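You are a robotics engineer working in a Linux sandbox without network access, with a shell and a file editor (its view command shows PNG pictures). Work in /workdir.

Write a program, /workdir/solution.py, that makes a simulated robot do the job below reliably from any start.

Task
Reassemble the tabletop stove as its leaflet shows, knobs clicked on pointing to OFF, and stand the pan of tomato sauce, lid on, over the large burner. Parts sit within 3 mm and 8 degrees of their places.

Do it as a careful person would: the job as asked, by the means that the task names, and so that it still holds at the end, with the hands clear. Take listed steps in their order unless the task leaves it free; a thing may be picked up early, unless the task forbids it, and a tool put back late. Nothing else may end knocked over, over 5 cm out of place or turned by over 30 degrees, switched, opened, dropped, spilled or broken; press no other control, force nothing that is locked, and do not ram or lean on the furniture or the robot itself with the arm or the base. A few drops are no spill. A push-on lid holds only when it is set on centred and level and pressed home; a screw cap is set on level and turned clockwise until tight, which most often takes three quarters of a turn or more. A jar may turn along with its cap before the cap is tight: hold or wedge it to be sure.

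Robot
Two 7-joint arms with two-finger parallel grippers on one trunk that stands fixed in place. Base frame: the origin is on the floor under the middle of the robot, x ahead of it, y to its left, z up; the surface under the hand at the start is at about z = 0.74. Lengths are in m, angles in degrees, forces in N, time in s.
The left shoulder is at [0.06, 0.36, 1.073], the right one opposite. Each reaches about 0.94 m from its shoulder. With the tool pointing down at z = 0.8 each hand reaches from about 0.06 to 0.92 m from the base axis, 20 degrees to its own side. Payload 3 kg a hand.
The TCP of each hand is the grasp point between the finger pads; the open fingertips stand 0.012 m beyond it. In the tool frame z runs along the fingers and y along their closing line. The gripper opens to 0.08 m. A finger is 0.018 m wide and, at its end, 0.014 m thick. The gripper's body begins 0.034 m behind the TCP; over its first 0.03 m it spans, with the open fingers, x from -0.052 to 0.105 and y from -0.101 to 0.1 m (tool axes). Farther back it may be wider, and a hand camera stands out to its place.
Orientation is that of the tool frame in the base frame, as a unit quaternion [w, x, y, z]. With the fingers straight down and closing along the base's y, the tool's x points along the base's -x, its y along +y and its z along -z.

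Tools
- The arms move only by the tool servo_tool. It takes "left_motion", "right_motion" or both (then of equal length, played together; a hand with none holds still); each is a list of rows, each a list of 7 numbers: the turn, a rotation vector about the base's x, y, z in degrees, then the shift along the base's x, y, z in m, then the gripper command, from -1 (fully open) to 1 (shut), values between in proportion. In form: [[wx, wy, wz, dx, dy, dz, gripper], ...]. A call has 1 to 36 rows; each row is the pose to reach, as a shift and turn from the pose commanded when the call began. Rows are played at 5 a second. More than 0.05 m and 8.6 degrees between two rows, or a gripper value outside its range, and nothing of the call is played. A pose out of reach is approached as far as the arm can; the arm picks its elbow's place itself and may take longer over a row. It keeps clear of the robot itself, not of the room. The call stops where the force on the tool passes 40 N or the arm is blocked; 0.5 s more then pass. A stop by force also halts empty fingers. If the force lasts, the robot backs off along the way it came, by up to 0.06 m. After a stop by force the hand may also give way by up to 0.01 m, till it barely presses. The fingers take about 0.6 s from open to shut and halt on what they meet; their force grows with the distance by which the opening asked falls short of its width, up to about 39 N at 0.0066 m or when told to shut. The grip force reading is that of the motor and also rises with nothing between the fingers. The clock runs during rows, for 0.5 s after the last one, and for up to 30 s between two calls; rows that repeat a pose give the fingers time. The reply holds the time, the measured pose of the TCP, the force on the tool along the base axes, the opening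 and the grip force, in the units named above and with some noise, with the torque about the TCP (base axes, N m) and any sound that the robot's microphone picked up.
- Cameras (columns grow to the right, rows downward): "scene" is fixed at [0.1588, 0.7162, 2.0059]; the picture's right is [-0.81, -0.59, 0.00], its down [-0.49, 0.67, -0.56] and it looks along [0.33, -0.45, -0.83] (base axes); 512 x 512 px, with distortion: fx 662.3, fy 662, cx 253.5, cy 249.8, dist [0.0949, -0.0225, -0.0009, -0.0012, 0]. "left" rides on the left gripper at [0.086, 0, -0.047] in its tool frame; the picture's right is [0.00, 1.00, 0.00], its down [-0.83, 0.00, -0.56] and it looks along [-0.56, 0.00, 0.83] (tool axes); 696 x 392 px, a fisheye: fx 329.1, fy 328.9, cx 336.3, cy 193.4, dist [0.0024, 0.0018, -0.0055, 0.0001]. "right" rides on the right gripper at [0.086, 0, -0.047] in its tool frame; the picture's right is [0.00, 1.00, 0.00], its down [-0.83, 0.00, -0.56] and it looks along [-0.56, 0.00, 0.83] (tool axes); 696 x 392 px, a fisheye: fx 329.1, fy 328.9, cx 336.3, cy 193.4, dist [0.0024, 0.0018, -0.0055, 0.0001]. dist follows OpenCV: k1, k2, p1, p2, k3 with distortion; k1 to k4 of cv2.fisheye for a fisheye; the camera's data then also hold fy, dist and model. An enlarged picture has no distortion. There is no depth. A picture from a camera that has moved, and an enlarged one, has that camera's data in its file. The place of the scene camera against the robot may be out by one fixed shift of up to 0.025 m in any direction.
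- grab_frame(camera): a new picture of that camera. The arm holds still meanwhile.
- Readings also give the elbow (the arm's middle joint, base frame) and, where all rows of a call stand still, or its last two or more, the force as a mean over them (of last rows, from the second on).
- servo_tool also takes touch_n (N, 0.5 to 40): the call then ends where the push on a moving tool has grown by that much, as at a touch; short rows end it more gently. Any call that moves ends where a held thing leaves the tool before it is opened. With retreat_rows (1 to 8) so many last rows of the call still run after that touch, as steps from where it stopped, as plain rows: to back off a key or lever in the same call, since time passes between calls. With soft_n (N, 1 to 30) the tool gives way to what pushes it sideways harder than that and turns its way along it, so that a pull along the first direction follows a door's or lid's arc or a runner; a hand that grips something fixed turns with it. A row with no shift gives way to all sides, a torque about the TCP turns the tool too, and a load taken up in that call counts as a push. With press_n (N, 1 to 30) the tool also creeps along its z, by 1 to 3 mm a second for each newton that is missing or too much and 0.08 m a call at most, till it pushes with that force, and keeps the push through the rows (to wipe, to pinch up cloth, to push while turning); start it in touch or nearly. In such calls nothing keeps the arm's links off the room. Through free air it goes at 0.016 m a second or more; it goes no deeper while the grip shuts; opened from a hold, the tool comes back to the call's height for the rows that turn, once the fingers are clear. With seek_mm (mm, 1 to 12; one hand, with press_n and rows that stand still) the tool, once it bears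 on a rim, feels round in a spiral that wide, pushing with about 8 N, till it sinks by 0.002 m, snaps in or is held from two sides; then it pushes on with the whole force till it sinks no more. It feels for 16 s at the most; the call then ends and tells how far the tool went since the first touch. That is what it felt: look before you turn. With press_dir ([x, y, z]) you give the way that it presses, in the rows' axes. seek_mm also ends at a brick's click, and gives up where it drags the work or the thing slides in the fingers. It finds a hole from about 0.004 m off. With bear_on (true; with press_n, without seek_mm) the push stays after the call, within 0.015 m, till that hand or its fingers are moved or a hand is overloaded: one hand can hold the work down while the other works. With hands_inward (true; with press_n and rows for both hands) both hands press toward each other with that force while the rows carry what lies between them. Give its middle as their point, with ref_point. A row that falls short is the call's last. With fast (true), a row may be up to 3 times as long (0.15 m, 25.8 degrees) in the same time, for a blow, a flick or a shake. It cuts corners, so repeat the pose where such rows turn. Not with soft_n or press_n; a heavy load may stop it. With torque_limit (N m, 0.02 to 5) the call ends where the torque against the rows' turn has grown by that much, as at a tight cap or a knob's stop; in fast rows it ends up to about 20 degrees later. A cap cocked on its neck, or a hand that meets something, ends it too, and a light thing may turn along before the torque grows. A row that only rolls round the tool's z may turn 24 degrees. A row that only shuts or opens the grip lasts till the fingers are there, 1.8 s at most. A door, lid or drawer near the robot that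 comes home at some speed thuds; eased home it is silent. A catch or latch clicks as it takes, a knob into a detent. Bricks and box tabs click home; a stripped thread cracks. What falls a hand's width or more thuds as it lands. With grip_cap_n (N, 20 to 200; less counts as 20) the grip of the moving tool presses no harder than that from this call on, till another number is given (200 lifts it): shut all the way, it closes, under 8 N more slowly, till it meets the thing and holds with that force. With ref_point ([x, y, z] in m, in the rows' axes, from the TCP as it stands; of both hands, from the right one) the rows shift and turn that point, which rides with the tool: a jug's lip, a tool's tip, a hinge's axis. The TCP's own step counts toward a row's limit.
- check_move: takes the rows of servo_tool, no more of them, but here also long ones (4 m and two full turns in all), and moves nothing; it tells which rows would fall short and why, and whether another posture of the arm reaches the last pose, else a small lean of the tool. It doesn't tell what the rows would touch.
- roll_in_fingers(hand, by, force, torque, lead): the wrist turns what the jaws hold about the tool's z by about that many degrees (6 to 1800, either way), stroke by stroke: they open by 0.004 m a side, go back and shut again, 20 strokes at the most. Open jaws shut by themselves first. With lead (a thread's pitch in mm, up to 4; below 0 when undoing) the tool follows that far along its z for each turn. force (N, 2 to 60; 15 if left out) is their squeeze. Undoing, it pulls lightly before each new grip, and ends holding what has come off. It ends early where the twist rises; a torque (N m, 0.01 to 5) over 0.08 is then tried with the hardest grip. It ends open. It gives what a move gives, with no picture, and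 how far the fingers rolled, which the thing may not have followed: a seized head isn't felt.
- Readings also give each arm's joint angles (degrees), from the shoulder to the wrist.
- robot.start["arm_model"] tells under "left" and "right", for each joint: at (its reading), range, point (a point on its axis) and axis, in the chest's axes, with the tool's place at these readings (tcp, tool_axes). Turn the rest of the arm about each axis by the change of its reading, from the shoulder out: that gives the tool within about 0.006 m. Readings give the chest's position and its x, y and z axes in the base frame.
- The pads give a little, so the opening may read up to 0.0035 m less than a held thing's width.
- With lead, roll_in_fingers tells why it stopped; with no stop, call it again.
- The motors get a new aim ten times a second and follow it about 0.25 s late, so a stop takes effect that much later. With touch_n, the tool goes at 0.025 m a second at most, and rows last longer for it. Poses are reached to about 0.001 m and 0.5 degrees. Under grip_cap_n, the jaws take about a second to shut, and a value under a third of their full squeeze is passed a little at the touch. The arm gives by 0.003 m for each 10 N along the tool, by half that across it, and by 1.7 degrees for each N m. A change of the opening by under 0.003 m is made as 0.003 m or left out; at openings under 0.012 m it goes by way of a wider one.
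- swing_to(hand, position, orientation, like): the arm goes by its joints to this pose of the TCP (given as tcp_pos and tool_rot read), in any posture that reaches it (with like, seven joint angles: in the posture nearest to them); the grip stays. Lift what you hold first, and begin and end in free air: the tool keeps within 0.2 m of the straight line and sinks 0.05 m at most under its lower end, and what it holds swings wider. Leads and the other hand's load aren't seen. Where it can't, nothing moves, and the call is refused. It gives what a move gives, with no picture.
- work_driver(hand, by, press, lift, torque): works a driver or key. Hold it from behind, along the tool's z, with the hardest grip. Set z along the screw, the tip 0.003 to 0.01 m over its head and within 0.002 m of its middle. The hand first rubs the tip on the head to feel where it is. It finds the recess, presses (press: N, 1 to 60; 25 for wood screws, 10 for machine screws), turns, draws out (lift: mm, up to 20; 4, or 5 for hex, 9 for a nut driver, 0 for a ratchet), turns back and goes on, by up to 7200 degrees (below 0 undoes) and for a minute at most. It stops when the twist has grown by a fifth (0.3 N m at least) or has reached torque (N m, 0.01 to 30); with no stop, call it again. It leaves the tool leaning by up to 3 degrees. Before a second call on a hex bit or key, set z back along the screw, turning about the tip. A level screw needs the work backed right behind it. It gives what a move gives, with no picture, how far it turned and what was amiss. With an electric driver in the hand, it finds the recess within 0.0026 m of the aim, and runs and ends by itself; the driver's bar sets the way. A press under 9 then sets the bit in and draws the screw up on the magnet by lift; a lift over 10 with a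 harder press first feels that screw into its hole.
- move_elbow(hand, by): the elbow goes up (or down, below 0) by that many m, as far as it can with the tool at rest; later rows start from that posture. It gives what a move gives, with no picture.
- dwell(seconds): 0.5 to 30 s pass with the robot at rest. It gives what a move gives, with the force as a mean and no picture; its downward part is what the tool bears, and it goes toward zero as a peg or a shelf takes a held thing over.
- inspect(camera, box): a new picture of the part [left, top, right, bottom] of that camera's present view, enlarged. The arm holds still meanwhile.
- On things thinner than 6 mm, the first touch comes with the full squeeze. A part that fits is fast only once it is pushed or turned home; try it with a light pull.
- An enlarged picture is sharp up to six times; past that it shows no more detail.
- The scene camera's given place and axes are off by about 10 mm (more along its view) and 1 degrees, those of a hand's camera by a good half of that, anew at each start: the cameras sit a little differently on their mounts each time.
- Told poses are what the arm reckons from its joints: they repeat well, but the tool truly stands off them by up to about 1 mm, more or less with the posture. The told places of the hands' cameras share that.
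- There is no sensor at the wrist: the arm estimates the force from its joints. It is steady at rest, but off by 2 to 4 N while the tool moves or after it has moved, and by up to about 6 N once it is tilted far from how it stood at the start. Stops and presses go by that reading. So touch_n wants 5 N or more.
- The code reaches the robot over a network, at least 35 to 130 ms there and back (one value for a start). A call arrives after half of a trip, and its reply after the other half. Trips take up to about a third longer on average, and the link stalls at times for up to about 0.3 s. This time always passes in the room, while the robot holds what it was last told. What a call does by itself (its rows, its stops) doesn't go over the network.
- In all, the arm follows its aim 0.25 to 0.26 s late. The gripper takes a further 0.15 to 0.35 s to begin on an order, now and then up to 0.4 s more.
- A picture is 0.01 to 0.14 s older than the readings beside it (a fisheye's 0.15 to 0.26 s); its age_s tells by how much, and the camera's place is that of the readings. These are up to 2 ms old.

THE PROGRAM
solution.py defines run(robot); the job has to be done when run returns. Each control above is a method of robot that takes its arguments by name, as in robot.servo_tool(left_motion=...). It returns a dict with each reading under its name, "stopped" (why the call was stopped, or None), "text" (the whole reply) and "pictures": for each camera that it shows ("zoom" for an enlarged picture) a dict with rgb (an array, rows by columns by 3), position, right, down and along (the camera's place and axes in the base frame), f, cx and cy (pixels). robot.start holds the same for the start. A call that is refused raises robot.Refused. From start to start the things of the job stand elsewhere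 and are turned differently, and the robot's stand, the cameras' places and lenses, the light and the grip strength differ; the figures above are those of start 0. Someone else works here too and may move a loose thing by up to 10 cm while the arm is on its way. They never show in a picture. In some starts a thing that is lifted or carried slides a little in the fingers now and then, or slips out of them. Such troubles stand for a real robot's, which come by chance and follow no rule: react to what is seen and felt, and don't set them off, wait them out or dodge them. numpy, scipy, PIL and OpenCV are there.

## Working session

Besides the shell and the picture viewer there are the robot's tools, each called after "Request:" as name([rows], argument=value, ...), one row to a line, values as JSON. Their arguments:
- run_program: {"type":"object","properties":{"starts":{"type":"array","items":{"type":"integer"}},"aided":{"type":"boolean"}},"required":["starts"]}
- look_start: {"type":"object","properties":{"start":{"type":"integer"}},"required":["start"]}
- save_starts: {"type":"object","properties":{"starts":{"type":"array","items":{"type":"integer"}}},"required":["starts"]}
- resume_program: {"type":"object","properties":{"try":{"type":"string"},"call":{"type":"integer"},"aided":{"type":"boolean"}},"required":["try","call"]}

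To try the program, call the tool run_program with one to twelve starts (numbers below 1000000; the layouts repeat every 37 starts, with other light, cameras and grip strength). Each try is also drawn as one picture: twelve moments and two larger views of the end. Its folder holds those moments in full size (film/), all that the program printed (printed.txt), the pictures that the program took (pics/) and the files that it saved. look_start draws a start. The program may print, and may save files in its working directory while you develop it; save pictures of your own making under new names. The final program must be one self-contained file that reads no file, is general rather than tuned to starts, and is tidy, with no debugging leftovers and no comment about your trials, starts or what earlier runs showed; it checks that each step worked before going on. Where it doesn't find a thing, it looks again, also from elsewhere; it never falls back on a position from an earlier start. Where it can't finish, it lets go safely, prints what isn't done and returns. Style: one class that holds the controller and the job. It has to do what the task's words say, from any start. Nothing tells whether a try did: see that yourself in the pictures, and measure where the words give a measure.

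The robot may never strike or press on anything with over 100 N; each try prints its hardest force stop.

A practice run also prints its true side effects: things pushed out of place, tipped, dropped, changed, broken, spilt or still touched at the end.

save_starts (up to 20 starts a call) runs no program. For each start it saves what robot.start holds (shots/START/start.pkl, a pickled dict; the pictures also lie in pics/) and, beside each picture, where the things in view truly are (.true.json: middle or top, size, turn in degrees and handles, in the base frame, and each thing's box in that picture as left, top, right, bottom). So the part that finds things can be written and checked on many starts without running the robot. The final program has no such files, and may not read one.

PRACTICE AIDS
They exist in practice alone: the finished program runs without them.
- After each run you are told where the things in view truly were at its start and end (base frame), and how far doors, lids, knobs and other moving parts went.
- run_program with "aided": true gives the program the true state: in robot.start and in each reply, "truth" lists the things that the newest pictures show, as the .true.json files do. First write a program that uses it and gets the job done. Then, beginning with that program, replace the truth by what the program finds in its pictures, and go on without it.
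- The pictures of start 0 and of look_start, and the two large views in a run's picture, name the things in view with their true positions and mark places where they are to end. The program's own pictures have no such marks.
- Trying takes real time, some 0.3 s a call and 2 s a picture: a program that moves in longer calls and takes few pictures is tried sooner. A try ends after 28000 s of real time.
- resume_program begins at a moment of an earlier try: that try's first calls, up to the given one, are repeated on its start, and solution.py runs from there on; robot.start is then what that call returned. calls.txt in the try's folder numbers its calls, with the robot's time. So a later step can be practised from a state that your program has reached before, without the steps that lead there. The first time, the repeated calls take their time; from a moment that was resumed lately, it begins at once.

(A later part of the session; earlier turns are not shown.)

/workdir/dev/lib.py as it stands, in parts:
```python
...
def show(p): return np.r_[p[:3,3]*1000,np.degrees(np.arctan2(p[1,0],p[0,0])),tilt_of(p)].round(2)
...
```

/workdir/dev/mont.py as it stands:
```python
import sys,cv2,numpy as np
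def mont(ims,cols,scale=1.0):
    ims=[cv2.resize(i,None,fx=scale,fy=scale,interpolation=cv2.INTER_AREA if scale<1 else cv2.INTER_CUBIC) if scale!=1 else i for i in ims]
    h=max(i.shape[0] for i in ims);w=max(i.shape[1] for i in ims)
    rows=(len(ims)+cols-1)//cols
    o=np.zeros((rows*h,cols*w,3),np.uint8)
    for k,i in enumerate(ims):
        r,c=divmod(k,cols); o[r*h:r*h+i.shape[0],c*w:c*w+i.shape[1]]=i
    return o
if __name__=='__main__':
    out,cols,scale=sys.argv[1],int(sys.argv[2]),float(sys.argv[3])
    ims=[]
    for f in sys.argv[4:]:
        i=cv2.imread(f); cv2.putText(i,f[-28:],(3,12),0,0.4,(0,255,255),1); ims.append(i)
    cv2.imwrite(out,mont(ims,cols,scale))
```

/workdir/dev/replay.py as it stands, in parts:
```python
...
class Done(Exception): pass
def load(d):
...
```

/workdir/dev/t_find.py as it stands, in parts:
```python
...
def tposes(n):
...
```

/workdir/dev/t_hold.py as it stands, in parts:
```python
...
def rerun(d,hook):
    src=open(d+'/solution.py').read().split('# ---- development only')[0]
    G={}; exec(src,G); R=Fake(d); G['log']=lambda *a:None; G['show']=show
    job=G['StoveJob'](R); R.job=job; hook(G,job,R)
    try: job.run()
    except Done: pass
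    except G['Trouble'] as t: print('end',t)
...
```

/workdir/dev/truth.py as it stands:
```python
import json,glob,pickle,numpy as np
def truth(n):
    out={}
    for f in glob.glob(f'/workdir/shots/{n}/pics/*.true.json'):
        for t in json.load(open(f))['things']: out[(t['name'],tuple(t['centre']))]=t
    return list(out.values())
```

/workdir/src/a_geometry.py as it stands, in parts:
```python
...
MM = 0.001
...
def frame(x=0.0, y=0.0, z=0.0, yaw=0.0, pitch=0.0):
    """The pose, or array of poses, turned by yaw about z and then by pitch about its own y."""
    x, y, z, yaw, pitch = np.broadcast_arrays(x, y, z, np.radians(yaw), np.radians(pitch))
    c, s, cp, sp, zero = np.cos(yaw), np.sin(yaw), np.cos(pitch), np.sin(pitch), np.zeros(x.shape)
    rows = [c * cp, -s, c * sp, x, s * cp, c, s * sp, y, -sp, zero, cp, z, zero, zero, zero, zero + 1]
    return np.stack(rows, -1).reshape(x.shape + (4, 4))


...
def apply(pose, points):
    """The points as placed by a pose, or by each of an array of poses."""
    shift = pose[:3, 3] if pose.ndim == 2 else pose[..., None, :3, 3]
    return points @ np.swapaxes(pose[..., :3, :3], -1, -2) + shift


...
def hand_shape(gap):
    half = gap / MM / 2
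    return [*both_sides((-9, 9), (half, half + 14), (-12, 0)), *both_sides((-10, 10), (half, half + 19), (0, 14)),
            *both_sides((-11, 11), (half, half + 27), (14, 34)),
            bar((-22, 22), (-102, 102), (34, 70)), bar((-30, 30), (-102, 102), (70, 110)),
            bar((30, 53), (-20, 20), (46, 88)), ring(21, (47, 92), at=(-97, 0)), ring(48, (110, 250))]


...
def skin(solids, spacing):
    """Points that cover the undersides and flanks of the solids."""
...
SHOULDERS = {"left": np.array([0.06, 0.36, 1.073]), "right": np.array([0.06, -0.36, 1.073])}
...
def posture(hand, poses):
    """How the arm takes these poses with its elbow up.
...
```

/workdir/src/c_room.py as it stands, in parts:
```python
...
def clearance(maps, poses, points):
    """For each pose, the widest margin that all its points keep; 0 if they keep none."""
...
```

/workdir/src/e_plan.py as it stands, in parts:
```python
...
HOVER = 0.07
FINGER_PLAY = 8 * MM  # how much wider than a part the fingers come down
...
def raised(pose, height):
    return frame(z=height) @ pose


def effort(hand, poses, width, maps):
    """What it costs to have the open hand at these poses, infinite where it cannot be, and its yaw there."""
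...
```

```bash
cd /workdir && for f in dev/sum.py dev/stats.py dev/trace.py dev/calls.py dev/pic.py dev/replay.py dev/t_hold.py dev/t_cal2.py dev/t_views.py dev/t_swing.py dev/lib.py; do echo "### $f"; cat $f; done; ls runs; ls runs/014_start20 | head -20
```

```text
### dev/sum.py
import sys,re,pickle,glob,numpy as np
for d in sys.argv[1:]:
    L=open(d+'/dbg.txt').read().split('\n'); st,log=pickle.load(open(d+'/log.pkl','rb'))
    ch=[l for l in L if 'CHECK' in l]
    v=[[float(x) for x in re.findall(r'-?\d+\.?\d*',l.split('CHECK')[1])] for l in ch]
    print('==',d,len(log),'calls; checks',len(ch),'max xy',max([round(np.hypot(*x[:2]),1) for x in v],default=0),'min found',min([x[6] for x in v],default=0),'jams',sum('short' in l and 3<float(l.split('short')[1].split()[0]) for l in L),'seeks',sum('seek_mm' in kw for _,kw,_ in log))
    for k,l in enumerate(L):
        if 'TROUBLE' in l or 'Error' in l or 'miss' in l: 
            i=int(l[1:].split(']')[0]) if l[0]=='[' else 0; x=''
            if 'slipped' in l:
                n,kw,r=log[i-1]; h=[q[:-7] for q in kw if q.endswith('_motion')][0]; x=f"at {np.round(r[h+'_tcp_pos'],2)} {r.get('heard','')}"
            print('  ',l[:110],x)
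        if l.split(']')[-1].startswith(' found') and int(l[1:].split(']')[0])>50: print('     ',l[:90])
        if 'hold' in l and '[' in l[5:]:
            x=[float(x) for x in re.findall(r'-?\d+\.?\d*',l.split('hold')[1])]
            if np.abs(x[:3]).max()>1.6 or np.abs(x[3:6]).max()>2.5 or x[6]<0.55: print('     ',l[:90])
### dev/stats.py
import sys,re,numpy as np
from collections import defaultdict
np.set_printoptions(suppress=True,precision=2,linewidth=200)
C=defaultdict(list);S=defaultdict(list);H=defaultdict(list);N=defaultdict(list);B=defaultdict(list)
num=lambda s:[float(x) for x in re.findall(r'-?\d+\.?\d*',s)]
for d in sys.argv[1:]:
    kind=None;sh=[];holding=False
    for l in open(d+'/dbg.txt'):
        m=re.search(r'\ds (.*?) \[.*->',l)
        if m: kind=m[1].split()[-1]; sh=[]; holding=False
        if ' gap ' in l: holding=True
        if 'short' in l and holding: sh.append(num(l.split('short')[1])[0])
        if ' hold ' in l: H[kind].append(num(l.split('hold')[1]))
        if ' base ' in l and num(l.split('base')[1])[4]>=60: B[kind].append(num(l.split('base')[1])[3])
        if ' close ' in l: N[kind].append(num(l.split('close')[1])[5])
        if 'CHECK' in l: C[kind].append(num(l.split('CHECK')[1])); S[kind].append(sh[-1] if kind!='knob' else sh[-2])
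q=lambda a:np.percentile(a,[0,5,50,95,100])
for k in C:
    c=np.array(C[k]); print(k,len(c),'xy',q(np.hypot(c[:,0],c[:,1]))[2:],'z',q(c[:,2]),'tilt',q(np.hypot(c[:,3],c[:,4]))[2:],'yaw',q(abs(c[:,5]))[2:],'found',q(c[:,6])[:3])
    print('     short',q(S[k]),'holdfound',q(np.array(H[k])[:,6])[:3],'near',q(N[k])[:3],'base',q(B[k])[:3] if B[k] else '')
### dev/trace.py
import pickle,sys,numpy as np
st,log=pickle.load(open(sys.argv[1]+'/log.pkl','rb')); a,b=int(sys.argv[2]),int(sys.argv[3]); name=sys.argv[4] if len(sys.argv)>4 else '@'
for i in range(a,b+1):
    n,kw,r=log[i-1]; h=[k[:-7] for k in kw if k.endswith('_motion')]
    if h:
        h=h[0]; print(i,r['time_s'],h[0],len(kw[h+'_motion']),np.round(np.array(kw[h+'_motion'][-1][3:6])*1000).astype(int).tolist(),r[h+'_tcp_pos'],'gap',r[h+'_finger_gap'],r[h+'_grip_force'],'Fz',r[h+'_contact_force'][2],(r['stopped'] or '')[:60],r.get('heard',''))
    else: print(i,n,[(t['centre'],t['yaw'],t['tilt']) for t in r.get('truth',[]) if name in t['name']])
### dev/calls.py
import pickle,sys,numpy as np
np.set_printoptions(suppress=True,precision=4,linewidth=200)
st,log=pickle.load(open(sys.argv[1]+'/log.pkl','rb'))
for i in map(int,sys.argv[2:]):
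    n,kw,r=log[i-1]; print('---',i,n,{k:(v if 'motion' not in k else (len(v),np.round(v[-1],4).tolist())) for k,v in kw.items()})
    print('\n'.join(l for l in r.get('text','').split('\n') if not any(w in l for w in('joint','elbow','chest','tool_rot','truth')))[:900])
### dev/pic.py
from replay import *
ims=[]
for a in sys.argv[3:]:
    d,ii=a.split(':'); st,L=load('runs/'+d)
    for i in map(int,ii.split(',')):
        p=list(L[i-1][2]['pictures'].values())[0]; im=cv2.imread(p['file'])[::-1,::-1]; im=((im/255.)**0.7*255).astype(np.uint8); cv2.putText(im,f'{d} {i}',(5,25),0,0.8,(0,255,255),2); ims.append(im)
cv2.imwrite('view/a.png',mont(ims,int(sys.argv[1]),float(sys.argv[2])))
### dev/replay.py
from lib import *
class Done(Exception): pass
def load(d):
    st,log=pickle.load(open(d+'/log.pkl','rb'))
    files=[f for f in sorted(glob.glob(d+'/pics/*.png'),key=lambda f:int(f.split('/')[-1].split('_')[0])) if not f.split('/')[-1].startswith('000')]
    k=0
    for n,kw,r in log:
        for c,p in r.get('pictures',{}).items():
            if k<len(files): assert c in files[k],(c,files[k]); p['file']=files[k]
            k+=1
    return st,log
def rgb(r):
    for p in r.get('pictures',{}).values():
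        if 'rgb' not in p: p['rgb']=cv2.imread(p['file'])[...,::-1].copy()
    return r
class Fake:
    class Refused(Exception): pass
    def __init__(s,d,stop=None): s.start,s.log=load(d); s.i=0; s.stop=stop or len(s.log)
    def __getattr__(s,name):
        def call(**kw):
            if s.i>=s.stop: raise Done()
            while name!='servo_tool' and s.log[s.i][0]=='servo_tool':
                s.job.readings.update(s.log[s.i][2]); s.i+=1
            n,k,r=s.log[s.i]
            if n!=name and name=='servo_tool': return {**s.job.readings,'stopped':None,'heard':''}
            assert n==name,(s.i,n,name)
            s.i+=1
            return rgb(r)
        return call
VERBOSE=[True]
def log(*a):
    if VERBOSE[0]: print(f'[{ROBOT.i}]',*a)
def view_at(log_,i,hand,mount):
    n,kw,r=log_[i-1]; prev=[x[2] for x in log_[:i] if f'{hand}_tcp_pos' in x[2]][-1]
    w,x,y,z=prev[f'{hand}_tool_rot']; P=frame(*prev[f'{hand}_tcp_pos']); P[:3,:3]=Rotation.from_quat([x,y,z,w]).as_matrix()*[-1,1,-1]
    return view_of(list(rgb(r)['pictures'].values())[0],P,mount,prev[f'{hand}_finger_gap'])
### dev/t_hold.py
# replays a run with its own solution.py, and compares the narrow in-hand fit with fit_held
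from replay import *
import replay
NEW=dict(globals())
def rerun(d,hook):
    src=open(d+'/solution.py').read().split('# ---- development only')[0]
    G={}; exec(src,G); R=Fake(d); G['log']=lambda *a:None; G['show']=show
    job=G['StoveJob'](R); R.job=job; hook(G,job,R)
    try: job.run()
    except Done: pass
    except G['Trouble'] as t: print('end',t)
def hook(G,job,R):
    old=G['fit']
    def fit2(views,solids,pose,*a,**k):
        r=old(views,solids,pose,*a,**k)
        if k.get('pivot') is views[0].hand if views else False:
            v=views[0]; hold=inv(v.hand)@pose; t0=time.time(); n=fit_held(v,solids,hold); dt=time.time()-t0
            dd=twist_of(inv(r.pose)@n.pose)
            if norm(dd[:3])>1e-5 or r.found<0.6:
                c=apply(n.pose,np.array([0,0,0.01])); T=min([t for t in R.log[R.i-1][2]['truth'] if job.held.part.kind.split()[-1] in t['name']],key=lambda t:norm(c-t['centre']))
                print(R.i,job.held.part.kind,'narrow',show(r.pose).round(1),round(r.found,2),'wide',show(n.pose).round(1),round(n.found,2),'true',T['centre'],T['yaw'],T['tilt'],T['foot_top_z'],f'{dt:.1f}s')
        return r
    G['fit']=fit2
if __name__=='__main__':
    for d in sys.argv[1:]: print(d); rerun(d,hook)
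### dev/t_cal2.py
from replay import *
for d,hand,first,calls in (('runs/014_start19','right',3,range(10,22)),('runs/014_start31','left',3,range(29,41)),('runs/014_start24','right',3,range(10,22))):
    st,L=load(d); n=int(d.split('start')[1])
    i0=[i for i,(nm,kw,r) in enumerate(L,1) if nm=='grab_frame'][0]
    sp=spot_stove(view_at(L,i0,'right',MOUNT))
    T=[t for t in st['truth'] if 'tabletop' in t['name']][0]; true=frame(*T['centre'][:2],0.79,T['yaw']+90)
    print(d,'spot',show(sp.pose),sp.score,'true',show(true))
    for i in calls:
        if L[i-1][0]=='inspect':
            v=view_at(L,i,hand,MOUNT); p0=sp.pose if hand=='right' else true
            out=[]
            for reach in (0.02,0.035):
                g=best_shift([v],FITTINGS,p0,reach); f=fit([v],FITTINGS,g,(0.01,0.01,0.01,1,1,3),reaches=(5,4,2.5,1.5,1,0.7,0.5))
                out+=[((g-p0)[:2,3]*1000).round(),show(f.pose).round(1),round(f.found,2)]
            print('  ',i,*out)
### dev/t_views.py
from t_find import *
S=[[p for k,p in tposes(n) if k=='stove'][0] for n in range(37)]
S+=[frame(0.66,-0.14,0.79,-10),frame(0.66,-0.14,0.79,10),frame(0.56,-0.08,0.79,10),frame(0.66,-0.08,0.79,10)]
def facing(point,distance,yaw,pitch):
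    t=frame(yaw=yaw,pitch=pitch); return frame(*point-apply(t@MOUNT,np.array([0,0,distance])))@t
for spec in eval(sys.argv[1]):
    y,d,yaw,pitch=spec; out=[]
    for h,side in (('left',1),('right',-1)):
        P=np.array([facing(apply(s,np.array([-0.01,side*y,0])),d,side*yaw,pitch) for s in S]); sl=posture(h,P).slack
        out+=[h,sl[:37].min().round(1),sl[37:].round(1)]
    print(spec,*out,P[0,2,3].round(3))
### dev/t_swing.py
from t_pan import *
for n in map(int,sys.argv[1:]):
    t0=time.time()
    T=tposes(n); stove=[p for k,p in T if k=='stove'][0]; CL=clut(n); pan=[p for k,p in T if k=='pan'][0]
    sh=[(STOVE,stove)]+[(SHAPES[k],stove@l) for k,l in order()]+[(SHAPES[k],p) for k,p in T if k=='lid']
    maps=relief(sh,CL); m2=relief(sh+[(SHAPES['pan'],pan)],CL)
    t=handle_turn(pan,maps); o=plan_swing(pan,t,maps,m2) if t else Record(cost=0)
    pan2=pan@frame(-0.018)@frame(yaw=t)@frame(0.018)
    tg=stove@frame(0.028,0.145,0.052,110)
    d=plan_carry('pan',pan2,tg,maps)
    spots=[stove@frame(0.028,0,0.052,a) for a in (80,95,110,125)]
    so=plan_stopover('pan',pan2,tg,spots,maps)
    so2=plan_stopover('pan',pan2,tg,[frame(x,y,TABLE,a) for x,y in STOPOVERS for a in (80,95,110,125)],maps)
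    f=lambda o: f"{o.cost:.1f} {show(o.target)[[0,1,3]].round() if o.cost<99 else ''}"
    print(n,show(pan)[[0,1,3]].round(),t,'swing',round(o.cost,1),'again',handle_turn(pan2,maps),'| tgt',show(tg)[[0,1,3]].round(),'direct',round(d.cost,1),'stand',f(so),'table',f(so2),f'{time.time()-t0:.0f}s',flush=True)
### dev/lib.py
import sys,glob,pickle,time,warnings
sys.path.insert(0,'/workdir/dev')
from mont import mont
for _f in sorted(glob.glob('/workdir/src/[a-z]_*.py')): exec(compile(open(_f).read(),_f,'exec'))
np.set_printoptions(suppress=True,precision=3,linewidth=220)
def oldview(f,mount=MOUNT,gap=0.08):
    d=pickle.load(open(f,'rb')); t,R=d['pose']; H=np.eye(4); H[:3,:3]=R@np.diag([-1,1,-1]); H[:3,3]=t
    return view_of(list(d['pictures'].values())[0],H,mount,gap)
def draw(v,items,others=(),gamma=0.7,flip=True,text=''):
    im=((v.rgb[...,::-1]/255.)**gamma*255).astype(np.uint8).copy()
    for k,(s,p) in enumerate(items):
        P,_=outline(v,s,p,others)
        for q in project(v,P): cv2.circle(im,tuple(int(round(x*8)) for x in q),10 if v.lens is None else 3,[(0,255,0),(255,0,255),(255,255,0)][k%3],-1,cv2.LINE_AA,3)
    if flip: im=im[::-1,::-1].copy()
    cv2.putText(im,text,(4,22),0,0.7,(0,255,255),2)
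    return im
def show(p): return np.r_[p[:3,3]*1000,np.degrees(np.arctan2(p[1,0],p[0,0])),tilt_of(p)].round(2)
def survey_of(d):
    s=pickle.load(open(d+'/survey.pkl','rb')); V=[]
    for h in s['views']:
        for v in s['views'][h]:
            v.image=view_of(dict(rgb=v.rgb,f=1,cx=0,cy=0),v.hand,MOUNT,0.08).image; V.append(v)
    return V,s
003_start0
004_start0
005_start1
006_start1
007_start1
008_start27
009_start111
009_start112
009_start113
010_start1
011_start1
012_start1
013_start1
013_start16
013_start4
013_start7
014_start14
014_start19
014_start2
014_start20
014_start24
014_start27
014_start3
014_start31
014_start5
014_start7
calls.txt
dbg.txt
film
film.png
log.pkl
pics
printed.txt
solution.py
```

```bash
cd /workdir && ls runs/014*; tail -32 runs/014*start20*/dbg.txt | cut -c1-200
```

```text
runs/014_start14:
calls.txt
dbg.txt
film
film.png
log.pkl
pics
printed.txt
solution.py

runs/014_start19:
calls.txt
dbg.txt
film
film.png
log.pkl
pics
printed.txt
solution.py

runs/014_start2:
calls.txt
dbg.txt
film
film.png
log.pkl
pics
printed.txt
solution.py

runs/014_start20:
calls.txt
dbg.txt
film
film.png
log.pkl
pics
printed.txt
solution.py

runs/014_start24:
calls.txt
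dbg.txt
film
film.png
log.pkl
pics
printed.txt
solution.py

runs/014_start27:
calls.txt
dbg.txt
film
film.png
log.pkl
pics
printed.txt
solution.py

runs/014_start3:
calls.txt
dbg.txt
film
film.png
log.pkl
pics
printed.txt
solution.py

runs/014_start31:
calls.txt
dbg.txt
film
film.png
log.pkl
pics
printed.txt
solution.py

runs/014_start5:
calls.txt
dbg.txt
film
film.png
log.pkl
pics
printed.txt
solution.py

runs/014_start7:
calls.txt
dbg.txt
film
film.png
log.pkl
pics
printed.txt
solution.py
[344] TROUBLE there is no way to carry the pan
[344] swing [ 910.9 -454.9  740.   -93.6    0. ] -42 inf
[344] swing [ 910.9 -454.9  740.   -93.6    0. ] -39 inf
[344] swing [ 910.9 -454.9  740.   -93.6    0. ] -36 inf
[344] swing [ 910.9 -454.9  740.   -93.6    0. ] -33 inf
[344] swing [ 910.9 -454.9  740.   -93.6    0. ] -30 inf
[344] swing [ 910.9 -454.9  740.   -93.6    0. ] -27 inf
[344] swing [ 910.9 -454.9  740.   -93.6    0. ] -24 inf
[344] swing [ 910.9 -454.9  740.   -93.6    0. ] -21 inf
[344] swing [ 910.9 -454.9  740.   -93.6    0. ] -18 inf
[344] swing [ 910.9 -454.9  740.   -93.6    0. ] -15 inf
[344] swing [ 910.9 -454.9  740.   -93.6    0. ] -12 inf
[344] swing [ 910.9 -454.9  740.   -93.6    0. ] -9 inf
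[344] swing [ 910.9 -454.9  740.   -93.6    0. ] -6 inf
[344] swing [ 910.9 -454.9  740.   -93.6    0. ] -3 inf
[344] TROUBLE there is no way to carry the pan
Traceback (most recent call last):
  File "solution.py", line 1313, in run
    _run(Logged())
    ~~~~^^^^^^^^^^
  File "solution.py", line 1285, in run
    StoveJob(robot).run()
    ~~~~~~~~~~~~~~~~~~~^^
  File "solution.py", line 1275, in run
    self.advance(places)
    ~~~~~~~~~~~~^^^^^^^^
  File "solution.py", line 1254, in advance
    part, place, plan = self.choose(places)
                        ~~~~~~~~~~~^^^^^^^^
  File "solution.py", line 1232, in choose
    raise Trouble(f"there is no way to carry the {part.kind}")
<run_path>.Trouble: there is no way to carry the pan
```

```bash
cd /workdir && cat dev/t_pan.py dev/t_find.py dev/mk_clut.py dev/t_plan.py; cat > dev/t_20.py <<'EOF'
from t_hold import *
def hook(G,job,R):
    old=G['plan_swing']
    def ps(pan,turn,maps,m2):
        pickle.dump((pan,turn,maps,m2,job.clutter,[(t.kind,t.pose) for t in [job.stove,*job.parts]]),open('/tmp/sw20.pkl','wb'))
        raise Done()
    G['plan_swing']=ps
rerun('runs/014_start20',hook)
EOF
cd /workdir && time python3 dev/t_20.py
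```

```text
from t_plan import *
def setup(n):
    T=tposes(n); stove=[p for k,p in T if k=='stove'][0]; CL=clut(n)
    sh=[(STOVE,stove)]+[(SHAPES[k],stove@l) for k,l in order()]+[(SHAPES[k],p) for k,p in T if k=='lid']
    return stove,[p for k,p in T if k=='pan'][0],relief(sh,CL)
def rng(h,x,y,z,maps):
    yaws=np.arange(-180,180,5); g=GRIPS['pan'][0]
    c,_=effort(h,frame(x,y,z,yaws)@g.poses[0],g.width,maps)
    ok=np.isfinite(c); out=[]
    for k in range(len(yaws)):
        if ok[k] and not ok[k-1]:
            e=k
            while ok[(e+1)%len(yaws)]: e+=1
            out.append((int(yaws[k]),int(yaws[e%len(yaws)])))
    return out if not ok.all() else 'all'
if __name__=='__main__':
  for n in range(0,37,2):
    stove,pan,maps=setup(n); tg=stove@frame(0.028,0.145,0.052,110)
    print(n,show(pan)[[0,1,3]].round(),'R',rng('right',*pan[:3,3],maps),'| target',show(tg)[[0,1,3]].round(),'R',rng('right',*tg[:3,3],maps),'L',rng('left',*tg[:3,3],maps))
  stove,pan,maps=setup(1)
  for x,y in STOPOVERS+[(0.38,0),(0.38,0.1),(0.5,0.25),(0.6,0.22),(0.5,-0.47)]: print(x,y,'R',rng('right',x,y,TABLE,maps),'L',rng('left',x,y,TABLE,maps))
  for y in (0,-0.145): p=stove@frame(0.028,y,0.052); print('stand',y,'R',rng('right',*p[:3,3],maps),'L',rng('left',*p[:3,3],maps))
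from lib import *
from truth import truth
import re
def tkind(n):
    return {'mixer tube':'tube','pan stand':'stand','small sauce pan':'pan','pan lid':'lid','control knob':'knob'}.get(n,n.replace('burner ','').replace('flame ',''))
def tposes(n):
    out=[]
    for t in truth(n):
        k=tkind(t['name']); c=np.array(t['centre'])
        if k=='tabletop stove': out.append(('stove',frame(c[0],c[1],0.79,t['yaw']+90))); continue
        if k=='pan': p=frame(c[0],c[1],TABLE,t['yaw'])@frame(-0.0545)
        elif 'crown' in k: p=frame(c[0],c[1],TABLE,t['yaw']+90)@frame(0.0045)
        else: p=frame(c[0],c[1],TABLE,t['yaw']+90)
        out.append((k,p))
    return out
if __name__=='__main__':
  for d in sys.argv[1:]:
    V,s=survey_of(d); n=int(re.findall(r'start(\d+)',d)[0])%37
    T=tposes(n); sh=[(STOVE[:1],s['stove']['right'])]
    for kind in LOOKS:
        t0=time.time(); H=hints(V,kind,sh,5); t1=time.time(); line=[]
        for sc,xy in H:
            vs=best_views(V,np.r_[xy,TABLE+0.01],sh)
            f=settle(vs,kind,frame(*xy,TABLE),sh)
            k,p=min(T,key=lambda kp:norm(kp[1][:2,3]-xy)); e=norm(p[:2,3]-f.pose[:2,3])*1000
            line.append(f"{sc:.2f}/{f.found:.2f} "+((f"OK {e:.1f} {wrap(show(f.pose)[3]-show(p)[3],SYMMETRY.get(kind,1e-3)):.0f}" if k==kind else k) if e<15 else f"({xy[0]:.2f},{xy[1]:.2f})"))
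        print(f"{kind:13s} {t1-t0:.1f}s {time.time()-t1:.1f}s",' | '.join(line))
from t_find import *
out={}; ims=[]
for n in range(37):
    st=pickle.load(open(f'shots/{n}/start.pkl','rb')); T=tposes(n); stove=[p for k,p in T if k=='stove'][0]
    job=StoveJob(Record(start=st)); V=[]
    for h in HANDS:
        v=view_of(st['pictures'][h],job.pose(h),MOUNT,0.08)
        if h=='right':
            g=best_shift([v],FITTINGS,stove,0.02); f=fit([v],STOVE,g,(0.008,0.008,0.008,0.7,0.7,0.7),reaches=(6,5,4,2.5,1.5,1))
            v.camera=stove@inv(f.pose)@v.camera; V.append(v)
    sh=[(STOVE[:1],stove)]+[(SHAPES[k],p) for k,p in T if k!='stove']
    c=clutter(V,sh); 
    col=lambda y:int((y-MAP_CORNER[1])/CELL)
    foot=[MAP_CORNER[0]+CELL*(250+np.argmax(c[250:,col(y)]>0)) for y in(-0.25,-0.1,0.02)]
    ys=np.nonzero(c[320]>0.04)[0]
    print(n,round(f.found,2),np.round(foot,3),np.round(MAP_CORNER[1]+CELL*ys[[0,-1]],3) if len(ys) else None, show(stove)[[0,1,3]])
    out[n]=foot
pickle.dump(out,open('dev/feet.pkl','wb'))
from t_find import *
V,s=survey_of('runs/009_start111')
sh=[(STOVE[:1],s['stove']['right'])]+[(SHAPES[k],p) for k,p in tposes(0) if k!='stove']
CL0=clutter(V,sh); CL0[:,:560]=0
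FEET=pickle.load(open('dev/feet.pkl','rb'))
def clut(n):
    x,y=MAP_CORNER[:,None,None]+CELL*np.indices(MAP_SHAPE); f=FEET[n]; f1=f[1] if f[1]>0.82 else f[0]
    d=x-(f[0]+(f1-f[0])*(y+0.25)/0.15*0.7)
    return np.maximum(CL0,np.where((d>0)&(y>-0.335)&(y<0.14),np.clip(d*2.15,0.025,0.29),0))
SEAT={'tube':3,'crown':15,'cap':29,'knob':2,'stand':0}
def order():
    for k in ('tube','crown','cap','knob','stand'):
        for size,(r,y) in SIZES.items():
            yield (f'{size} {k}' if k in('crown','cap') else k), frame((SPINDLE_X if k=='knob' else BURNER_X)*MM,y*MM,SEAT[k]*MM)
if __name__=='__main__':
  for n in map(int,sys.argv[1:]):
    T=tposes(n); stove=[p for k,p in T if k=='stove'][0]
    parts=[Record(kind=k,pose=p,done=False) for k,p in T if k!='stove']; CL=clut(n); line=[]; t0=time.time()
    for kind,local in order():
        c=[p for p in parts if p.kind==kind and not p.done]
        if not c: continue
        best=None
        for p in c:
            maps=relief([(STOVE,stove)]+[(SHAPES[q.kind],q.pose) for q in parts if q is not p],CL)
            o=plan_carry(kind,p.pose,stove@local,maps)
            if best is None or o.cost<best[0].cost: best=(o,p)
        o,p=best; p.pose=stove@local; p.done=True
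        nm=kind[0]+kind.split()[-1][:2]
        line.append(f"{nm}:{o.hand[0]}{stance_of(o.put)[4]:.0f}/{o.cost:.1f}" if o.cost<99 else f"{nm}:XXX")
    print(n,' '.join(line),f'{time.time()-t0:.0f}s',flush=True)
real	1m11.293s
user	1m9.604s
sys	0m1.430s
```

```bash
cd /workdir && cat > dev/t_20b.py <<'EOF'
from lib import *
pan,turn,maps,m2,cl,things=pickle.load(open('/tmp/sw20.pkl','rb'))
print(show(pan),turn)
im=np.clip((m2[0]-0.74)*900,0,255).astype(np.uint8)[::-1,::-1]
cv2.imwrite('view/a.png',cv2.resize(im,None,fx=1.5,fy=1.5))
side=np.sign(turn)
radius, slant, pitch = (np.ravel(values) for values in np.meshgrid(np.arange(90, 165, 10) * MM, np.arange(-50, 51, 10), np.arange(1, 41, 3)))
clear = (13 + 14 * abs(np.sin(np.radians(slant))) + 8 * np.tan(np.radians(pitch))) * MM
ways = frame(radius, -side * clear, 33 * MM, side * 90 + slant, pitch) @ frame(-9 * MM, 0, 12 * MM)
poses = pan @ frame(yaw=np.linspace(0, turn + 2 * side, 6)) @ ways[:, None]
sl=posture('right',poses).slack; sl2=posture('right',raised(poses,HOVER)).slack
ok=(np.minimum(sl,sl2)>0)
print(ok.sum(0))
c,y=effort('right',poses,-FINGER_PLAY,maps)
print(np.isfinite(c).sum(0))
for i in np.nonzero(ok.all(1))[0]: print(radius[i],slant[i],pitch[i],np.minimum(sl,sl2)[i].round(1),c[i].round(1),clearance(m2, raised(poses[i:i+1, 0], 8 * MM), skin(hand_shape(0), 4 * MM)))
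EOF
python3 dev/t_20b.py
```

```text
[ 910.9  -454.95  740.    -93.6     0.  ] -42
[  2  80 245 397 588 807]
[  2  46 127 249 415 664]
```

View /workdir/view/a.png

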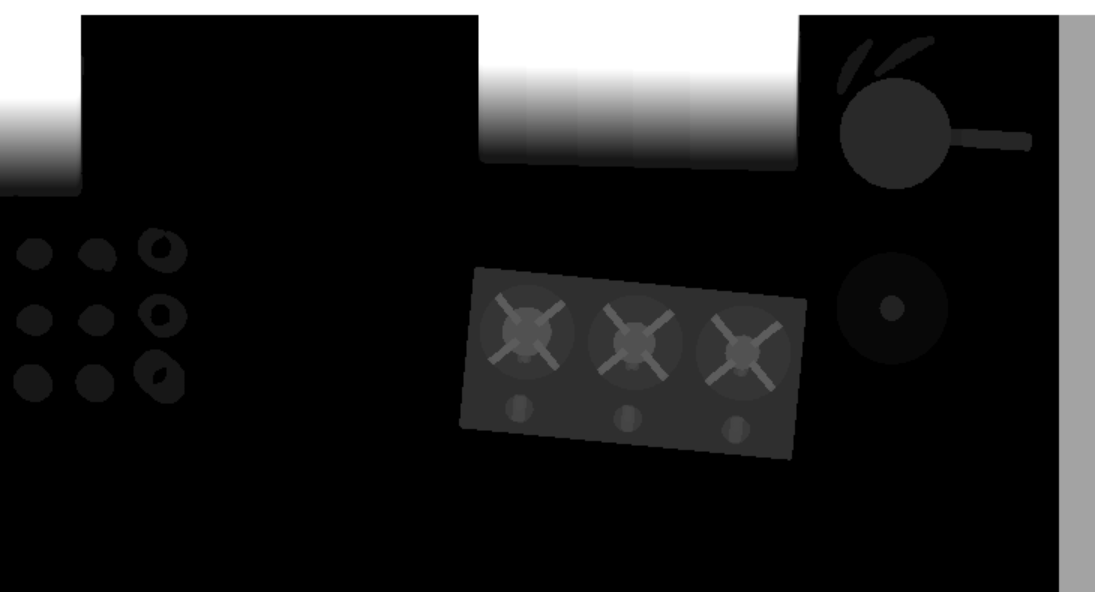

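```bash
cd /workdir && cat > dev/t_20c.py <<'EOF'
from t_find import *
for n in range(37):
    T=tposes(n); pan=[p for k,p in T if k=='pan'][0]; lid=[p for k,p in T if k=='lid'][0]
    h=apply(pan,np.array([0.09,0,0.045]))
    print(n,show(pan)[[0,1,3]].round(),round(norm(h-SHOULDERS['right']),3),show(lid)[[0,1]].round(),end=' | ' if n%2==0 else '\n')
pan,turn,maps,m2,cl,things=pickle.load(open('/tmp/sw20.pkl','rb'))
side=np.sign(turn)
radius, slant, pitch = (np.ravel(values) for values in np.meshgrid(np.arange(90, 165, 10) * MM, np.arange(-50, 51, 10), np.arange(1, 60, 3)))
clear = (13 + 14 * abs(np.sin(np.radians(slant))) + 8 * np.tan(np.radians(pitch))) * MM
ways = frame(radius, -side * clear, 33 * MM, side * 90 + slant, pitch) @ frame(-9 * MM, 0, 12 * MM)
for turn in (-42,-30,-21,-12,-6):
    poses = pan @ frame(yaw=np.linspace(0, turn + 2 * side, 6)) @ ways[:, None]
    sl=posture('right',poses).slack; sl2=posture('right',raised(poses,HOVER)).slack
    s=np.minimum(sl,sl2); print(turn,(s>0).sum(0),(s>0).all(1).sum())
    for i in np.argsort(-s.min(1))[:3]: print('   ',radius[i],slant[i],pitch[i],sl[i].round(1),sl2[i].round(1))
EOF
python3 dev/t_20c.py
```

```text
0 [ 847. -435.  -96.] 0.845 [ 671. -462.] | 1 [ 897. -440. -107.] 0.876 [ 684. -444.]
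2 [ 916. -441. -114.] 0.884 [ 681. -485.] | 3 [ 826. -457.  -91.] 0.838 [ 673. -450.]
4 [ 884. -458.  -90.] 0.893 [ 680. -469.] | 5 [ 888. -436. -102.] 0.875 [ 684. -446.]
6 [ 855. -454.  -88.] 0.868 [ 679. -441.] | 7 [ 859. -433. -100.] 0.851 [ 677. -450.]
8 [ 853. -452.  -92.] 0.86 [ 684. -473.] | 9 [ 884. -466. -110.] 0.865 [ 671. -436.]
10 [ 863. -455.  -97.] 0.862 [ 672. -443.] | 11 [ 852. -462.  -93.] 0.86 [ 677. -450.]
12 [ 899. -448. -115.] 0.868 [ 671. -463.] | 13 [ 892. -443. -108.] 0.871 [ 677. -450.]
14 [ 907. -444. -100.] 0.897 [ 699. -472.] | 15 [ 893. -437. -109.] 0.869 [ 677. -450.]
16 [ 878. -426. -102.] 0.864 [ 677. -455.] | 17 [ 838. -468.  -97.] 0.842 [ 677. -450.]
18 [ 822. -450.  -90.] 0.834 [ 677. -450.] | 19 [ 924. -451. -114.] 0.893 [ 688. -439.]
20 [ 910. -455.  -94.] 0.91 [ 678. -450.] | 21 [ 900. -434. -109.] 0.875 [ 680. -449.]
22 [ 875. -445. -110.] 0.852 [ 677. -450.] | 23 [ 846. -460.  -99.] 0.845 [ 671. -443.]
24 [ 865. -448.  -90.] 0.873 [ 680. -466.] | 25 [ 839. -451.  -94.] 0.844 [ 675. -430.]
26 [ 854. -439.  -97.] 0.851 [ 677. -450.] | 27 [ 818. -453.  -91.] 0.83 [ 677. -450.]
28 [ 906. -454. -122.] 0.865 [ 677. -450.] | 29 [ 871. -444. -101.] 0.862 [ 674. -449.]
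30 [ 827. -453.  -91.] 0.838 [ 672. -474.] | 31 [ 918. -438. -112.] 0.888 [ 685. -468.]
32 [ 902. -469.  -99.] 0.898 [ 683. -471.] | 33 [ 870. -444. -101.] 0.861 [ 677. -450.]
34 [ 908. -454. -109.] 0.886 [ 689. -442.] | 35 [ 863. -442. -106.] 0.847 [ 674. -465.]
36 [ 920. -442. -117.] 0.883 [ 682. -451.] | -42 [   2  141  446  599  781 1029] 0
    0.09 -10 34 [-0.1 -0.1 -0.   0.4  0.9  1.6] [0.5 0.2 0.3 0.7 1.3 2. ]
    0.09 -20 37 [-0.1  0.2  0.6  1.2  1.9  2.6] [0.2 0.4 0.8 1.4 2.2 3. ]
    0.1 -20 37 [-0.2  0.2  0.5  1.1  1.8  2.6] [0.2 0.3 0.7 1.3 2.  2.8]
-30 [  2  69 312 492 579 728] 0
    0.09 -20 37 [-0.1  0.2  0.3  0.7  1.1  1.6] [0.2 0.3 0.5 0.9 1.4 1.9]
    0.09 -10 34 [-0.1  0.  -0.1  0.   0.3  0.7] [0.5 0.2 0.2 0.3 0.6 1. ]
    0.1 -20 37 [-0.2  0.1  0.3  0.6  1.   1.5] [0.2 0.2 0.5 0.8 1.3 1.8]
-21 [  2  32 155 328 472 553] 0
    0.09 -20 37 [-0.1  0.2  0.2  0.4  0.6  0.9] [0.2 0.2 0.4 0.6 0.9 1.2]
    0.09 -10 34 [-0.1  0.1 -0.1 -0.1  0.   0.2] [0.5 0.2 0.2 0.2 0.3 0.5]
    0.1 -20 37 [-0.2  0.2  0.2  0.3  0.5  0.8] [0.2 0.2 0.3 0.5 0.8 1.1]
-12 [  2  14  50 125 258 334] 0
    0.09 -20 37 [-0.1  0.2  0.2  0.2  0.3  0.4] [0.2 0.2 0.3 0.3 0.5 0.6]
    0.09 -10 34 [-0.1  0.2  0.1 -0.  -0.1 -0.1] [0.5 0.3 0.2 0.2 0.2 0.2]
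    0.1 -20 37 [-0.2  0.2  0.1  0.1  0.2  0.3] [0.2 0.2 0.2 0.3 0.4 0.5]
-6 [  2   8  16  36  69 108] 0
    0.09 -10 34 [-0.1  0.2  0.2  0.1  0.  -0. ] [0.5 0.4 0.3 0.2 0.2 0.2]
    0.09 -20 37 [-0.1  0.1  0.2  0.2  0.2  0.2] [0.2 0.2 0.2 0.2 0.3 0.3]
    0.1 -20 37 [-0.2  0.   0.2  0.1  0.1  0.1] [0.2 0.2 0.2 0.2 0.2 0.3]
```

```bash
cd /workdir && python3 dev/stats.py runs/013_start* runs/014_start{14,2,20,27,3,5,7}; python3 dev/sum.py runs/013_start* runs/014_start{14,2,20,27,3,5,7} | grep -v "no way" | cut -c1-170; python3 - <<'EOF'
import pickle,glob,numpy as np
for d in sorted(glob.glob('runs/01[34]_start*')):
    st,log=pickle.load(open(d+'/log.pkl','rb'))
    T=[(*t['centre'],t['yaw']) for n,k,r in log for t in r.get('truth',[]) if 'tabletop' in t['name']]
    print(d,np.ptp(np.array(T),axis=0).round(4))
print([t for t in st['truth'] if 'tabletop' in t['name']])
EOF
```

```text
== runs/013_start1 383 calls; checks 17 max xy 0.8 min found 0.61 jams 0 seeks 0
   [275]    miss [-0.4 -1.  -6.1] [ 0.1  0.2 -0.3] 
== runs/013_start16 383 calls; checks 17 max xy 1.1 min found 0.65 jams 1 seeks 0
== runs/013_start4 414 calls; checks 17 max xy 1.3 min found 0.65 jams 4 seeks 1
   [146] TROUBLE the small crown slipped out of the fingers at [0.72 0.45 0.85] 
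      [232]    hold [ 0.1 -0.5 -3.4] [ 0.2 -1.9 -0.8] 0.88 85
      [312]    hold [ 0.3 -0.  -0.3] [0.  2.6 0. ] 0.88 320
   [392] TROUBLE the lid slipped out of the fingers at [ 0.68 -0.47  0.8 ] 
== runs/013_start7 173 calls; checks 5 max xy 0.6 min found 0.66 jams 2 seeks 0
   [107] TROUBLE the fingers did not close on the large crown 
   [112] TROUBLE something has been moved 
   [143] TROUBLE the medium crown slipped out of the fingers at [0.82 0.16 0.86] thud
   [173] TROUBLE the small crown slipped out of the fingers at [0.81 0.37 0.85] 
== runs/014_start14 371 calls; checks 17 max xy 1.4 min found 0.66 jams 0 seeks 0
== runs/014_start2 437 calls; checks 17 max xy 0.8 min found 0.63 jams 6 seeks 2
   [134] TROUBLE something has been moved 
      [149]    hold [ 0.6 -0.1 -2.6] [-0.4 -0.5  1.4] 0.77 246
   [159] TROUBLE the medium crown does not go into its place 
      [163]    hold [-1.3  0.1  0.1] [-0.6 -8.6 -0.5] 0.84 257
      [327]    hold [-0.9 -0.2  2. ] [0.3 0.8 0. ] 0.47 288
      [329]    hold [0.1 0.1 1.5] [-0.3  1.1  0. ] 0.52 313
   [336]    miss [ 0.2 -0.1 -3. ] [-0.4 -0.   0.1] 
   [339] TROUBLE the stand does not go into its place 
   [340]    miss [ 2.1 -0.1  2.8] [-0.  -0.  -0.1] 
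      [344]    hold [ 1.   0.  -3.6] [0.  0.2 0.1] 0.92 292
== runs/014_start20 344 calls; checks 15 max xy 0.9 min found 0.66 jams 1 seeks 0
      [124]    hold [0.1 0.1 0.4] [-0.6 -0.1 -4.9] 0.72 200
   [307] TROUBLE the stand slipped out of the fingers at [0.57 0.41 0.91] 
   [319] TROUBLE the stand slipped out of the fingers at [0.56 0.44 0.88] 
== runs/014_start27 422 calls; checks 18 max xy 2.1 min found 0.64 jams 4 seeks 2
   [176] TROUBLE the large cap is not between the fingers 
   [405] TROUBLE the lid does not sit right 
== runs/014_start3 407 calls; checks 17 max xy 1.2 min found 0.6 jams 1 seeks 0
   [124] TROUBLE the medium crown is not between the fingers 
   [258] TROUBLE something has been moved 
== runs/014_start5 383 calls; checks 17 max xy 1.2 min found 0.41 jams 2 seeks 1
== runs/014_start7 444 calls; checks 19 max xy 0.9 min found 0.58 jams 3 seeks 1
   [115] TROUBLE the large crown does not sit right 
   [135] TROUBLE the large crown does not sit right 
      [182]    hold [-0.4  0.  -0. ] [-0.4 -6.8  0.2] 0.39 216
      [184]    hold [-0.9 -0.   0.3] [-0.7 -4.  -1.2] 0.42 224
   [191] TROUBLE the small crown does not go into its place 
      [195]    hold [ 1.   0.1 -3. ] [ 0.4 -1.9  2.2] 0.81 223
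runs/013_start1 [0. 0. 0. 0.]
runs/013_start16 [0. 0. 0. 0.]
runs/013_start4 [0. 0. 0. 0.]
runs/013_start7 [0. 0. 0. 0.]
runs/014_start14 [0. 0. 0. 0.]
runs/014_start19 [0. 0. 0. 0.]
runs/014_start2 [0. 0. 0. 0.]
runs/014_start20 [0. 0. 0. 0.]
runs/014_start24 [0. 0. 0. 0.]
runs/014_start27 [0. 0. 0. 0.]
runs/014_start3 [0. 0. 0. 0.]
runs/014_start31 [0. 0. 0. 0.]
runs/014_start5 [0. 0. 0. 0.]
runs/014_start7 [0. 0. 0. 0.]
[{'name': 'tabletop stove', 'centre': [0.636, -0.102, 0.779], 'size': [0.44, 0.21, 0.079], 'yaw': -96.0, 'tilt': 0, 'foot_top_z': [0.74, 0.819]}]Traceback (most recent call last):
  File "/workdir/dev/stats.py", line 15, in <module>
    if ' close ' in l: N[kind].append(num(l.split('close')[1])[5])
                                      ~~~~~~~~~~~~~~~~~~~~~~~~^^^
IndexError: list index out of range
```

```bash
cd /workdir && python3 - <<'EOF'
import re,glob
for d in ['013_start16','013_start4','014_start2','014_start7','014_start5','014_start3','014_start20']:
    L=open('runs/'+d+'/dbg.txt').read().split('\n')
    blocks=[];cur=[]
    for l in L:
        if '->' in l: blocks.append(cur);cur=[]
        cur.append(l)
    blocks.append(cur)
    for b in blocks:
        sh=[float(l.split('short')[1].split()[0]) for l in b if 'short' in l][1:]
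        if sh and (max(sh)>2.2 or (max(sh)>1.5 and 'knob' not in b[0])):
            print(d,b[0].split('[')[1][:30],b[0].split('->')[1][:20])
            k=[i for i,l in enumerate(b) if ' hold' in l][:1]
            print('     ',' | '.join(re.sub(r'\s+',' ',re.sub(r'^\[\d+\]','',l)).split(' off')[0] for l in b[k[0]+2:] if 'eased' not in l and '!' not in l)[:330])
EOF
```

```text
013_start16 58] 137s tube   place left [150.  2
       hold [-0. -0. -0.] [ 0.1 -0. 0.3] 0.91 53 |  base [ 0. 0.1 -0.1] 0.79 394 |  short 12.1 |  short 0.2 |  base [-0.1 -0. 0.2] 0.79 244 |  CHECK tube [ 0.6 -0.1 0. ] [-0.2 -0.6 0. ] 0.85 61
013_start4 75] 163s tube   place right [-170. 
       hold [ 0.3 -0. -0.2] [-0. 0.6 0. ] 0.88 54 |  base [ 0. -0. 0.1] 0.62 423 |  short 12.4 |  short 12.2 |  short 0.2 |  base [-0.2 0.2 -0.3] 0.72 234 |  CHECK tube [ 0. -0.1 -0. ] [ 0.2 -0.5 -0. ] 0.89 61
013_start4 185] 364s medium cap   place right [-10.  
       hold [-0.1 -0. 0.1] [ 0.1 0. -0.1] 0.75 75 |  base [ 0.1 -0.3 -0.1] 0.52 392 |  short 1.7 |  base [-0.3 1. 0. ] 0.64 99 |  CHECK medium cap [-0.1 0.4 0.9] [0.7 0.8 0. ] 0.89 90
013_start4 221] 416s knob   place right [131.  
       hold [ 0.4 0.1 -0.4] [-0.1 0.5 0.1] 0.9 85 |  base [-0. -0. 0.1] 0.66 128 |  short 11.9 |  short 1.3 |  short 0.1 |  base [ 0.2 -0.3 -0.5] 0.97 34 |  CHECK knob [ 0.1 -0.4 -0.1] [-0.4 -0.4 -0. ] 0.77 114
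013_start4 261] 482s knob   place right [85. -0
       hold [ 0. -0. 0.] [0.1 0.2 0.3] 0.84 76 |  base [-0. -0. 0.1] 0.61 149 |  short 11.2 |  short 0.6 |  short -0.8 |  base [-0.2 0.4 -0.5] 0.96 40 |  CHECK knob [-0.4 0.1 -0.2] [0.3 0.2 0.2] 0.76 113
014_start2 139] 302s medium crown   place left [173.  1
       hold [ 0. -0. -0.] [-0.1 -0. 0.3] 0.78 246 |  base [-0.1 0. 0.1] 0.81 297 |  short 5.9 |  short 6.2 |  short 5.0 |  TROUBLE the medium crown does not go into its place |  hold [-1.3 0.1 0.1] [-0.6 -8.6 -0.5] 0.84 257 |  short 0.0
014_start2 183] 381s small cap   place right [-30.  
       hold [ 0.2 0.1 -0.2] [0. 0.1 0. ] 0.58 53 |  base [ 0. 0. -0.1] 0.64 331 |  short 3.0 |  short 2.9 |  base [ 0.3 0.1 -0.2] 0.7 101 |  CHECK small cap [0.5 0.1 0.3] [ 0.1 0.2 -0. ] 0.89 74
014_start2 316] 593s stand   place left [-130.  
       hold [0.1 0.1 1.5] [-0.3 1.1 0. ] 0.52 313 |  base [0. 0. 0.4] 0.77 138 |  short 3.5 |  short 3.6 |  miss [ 0.2 -0.1 -3. ] [-0.4 -0. 0.1] |  short 3.1 |  TROUBLE the stand does not go into its place |  miss [ 2.1 -0.1 2.8] [-0. -0. -0.1] |  hold [ 1. 0. -3.6] [0. 0.2 0.1] 0.92 292 |  short 0.2
014_start7 95] 202s large crown   place left [62.  4.
       hold [-0. -0. -0.] [ 0.1 0. -0.1] 0.69 314 |  base [ 0.1 -0.1 -0.2] 0.76 439 |  short 2.6 |  base [-0.1 0. -0.1] 0.74 142 |  CHECK large crown [0.8 0.5 1.7] [-0.1 -5. -0.4] 0.65 328 |  TROUBLE the large crown does not sit right
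014_start7 118] 244s large crown   place left [-6. -1.
       hold [-0.1 0. 0.1] [ 0. -0. -0.1] 0.71 321 |  base [ 0.1 0.1 -0. ] 0.77 447 |  short 2.8 |  base [-0.1 -0.1 0.2] 0.78 151 |  CHECK large crown [ 0.8 -0.5 1.7] [-3.4 -3.5 0. ] 0.67 322 |  TROUBLE the large crown does not sit right
014_start7 172] 329s small crown   place left [-129.  
       hold [-0.9 -0. 0.3] [-0.7 -4. -1.2] 0.42 224 |  base [-0. -0.1 -0. ] 0.73 264 |  short 22.8 |  short 22.7 |  short 6.2 |  TROUBLE the small crown does not go into its place |  hold [ 1. 0.1 -3. ] [ 0.4 -1.9 2.2] 0.81 223 |  short 0.6
014_start5 56] 133s tube   place right [40. -0
       hold [-0.1 0. -0. ] [0.2 0.3 0. ] 0.81 53 |  base [-0. -0.1 0. ] 0.8 498 |  short 11.9 |  short 12.1 |  short -0.2 |  base [-0. -0. 0.] 0.83 243 |  CHECK tube [ 0.1 -0.4 -0. ] [-0.1 0.5 -0. ] 0.9 61
014_start5 98] 204s large crown   place left [1. 4.] 
       hold [-0. 0. 0.] [ 0. -0. -0.1] 0.71 309 |  base [-0.1 -0.1 0.2] 0.76 407 |  short 2.8 |  base [ 0.2 -0. 0.1] 0.84 141 |  CHECK large crown [ 0.9 -0.7 0.7] [-2.4 1.2 0.5] 0.41 316
014_start3 160] 330s small crown   place right [39. -0
       hold [-0.1 -0. 0. ] [ 0. 0. -0.1] 0.69 211 |  base [0. 0.1 0. ] 0.8 436 |  short 17.7 |  short 0.4 |  base [-0.1 0.2 0.1] 0.75 159 |  CHECK small crown [ 0. 0.4 -0. ] [0.1 0.1 0.2] 0.6 231
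014_start20 205] 398s knob   place right [136.  
       hold [ 0.1 0. -0.1] [0. 0.1 0. ] 0.89 76 |  base [ 0.3 -0. 0.5] 0.66 145 |  short 11.5 |  short 0.9 |  short -0.4 |  base [-0.5 0. -0. ] 0.97 29 |  CHECK knob [-0.7 -0.1 -0.3] [ 0. 0.4 -0.3] 0.78 109
```

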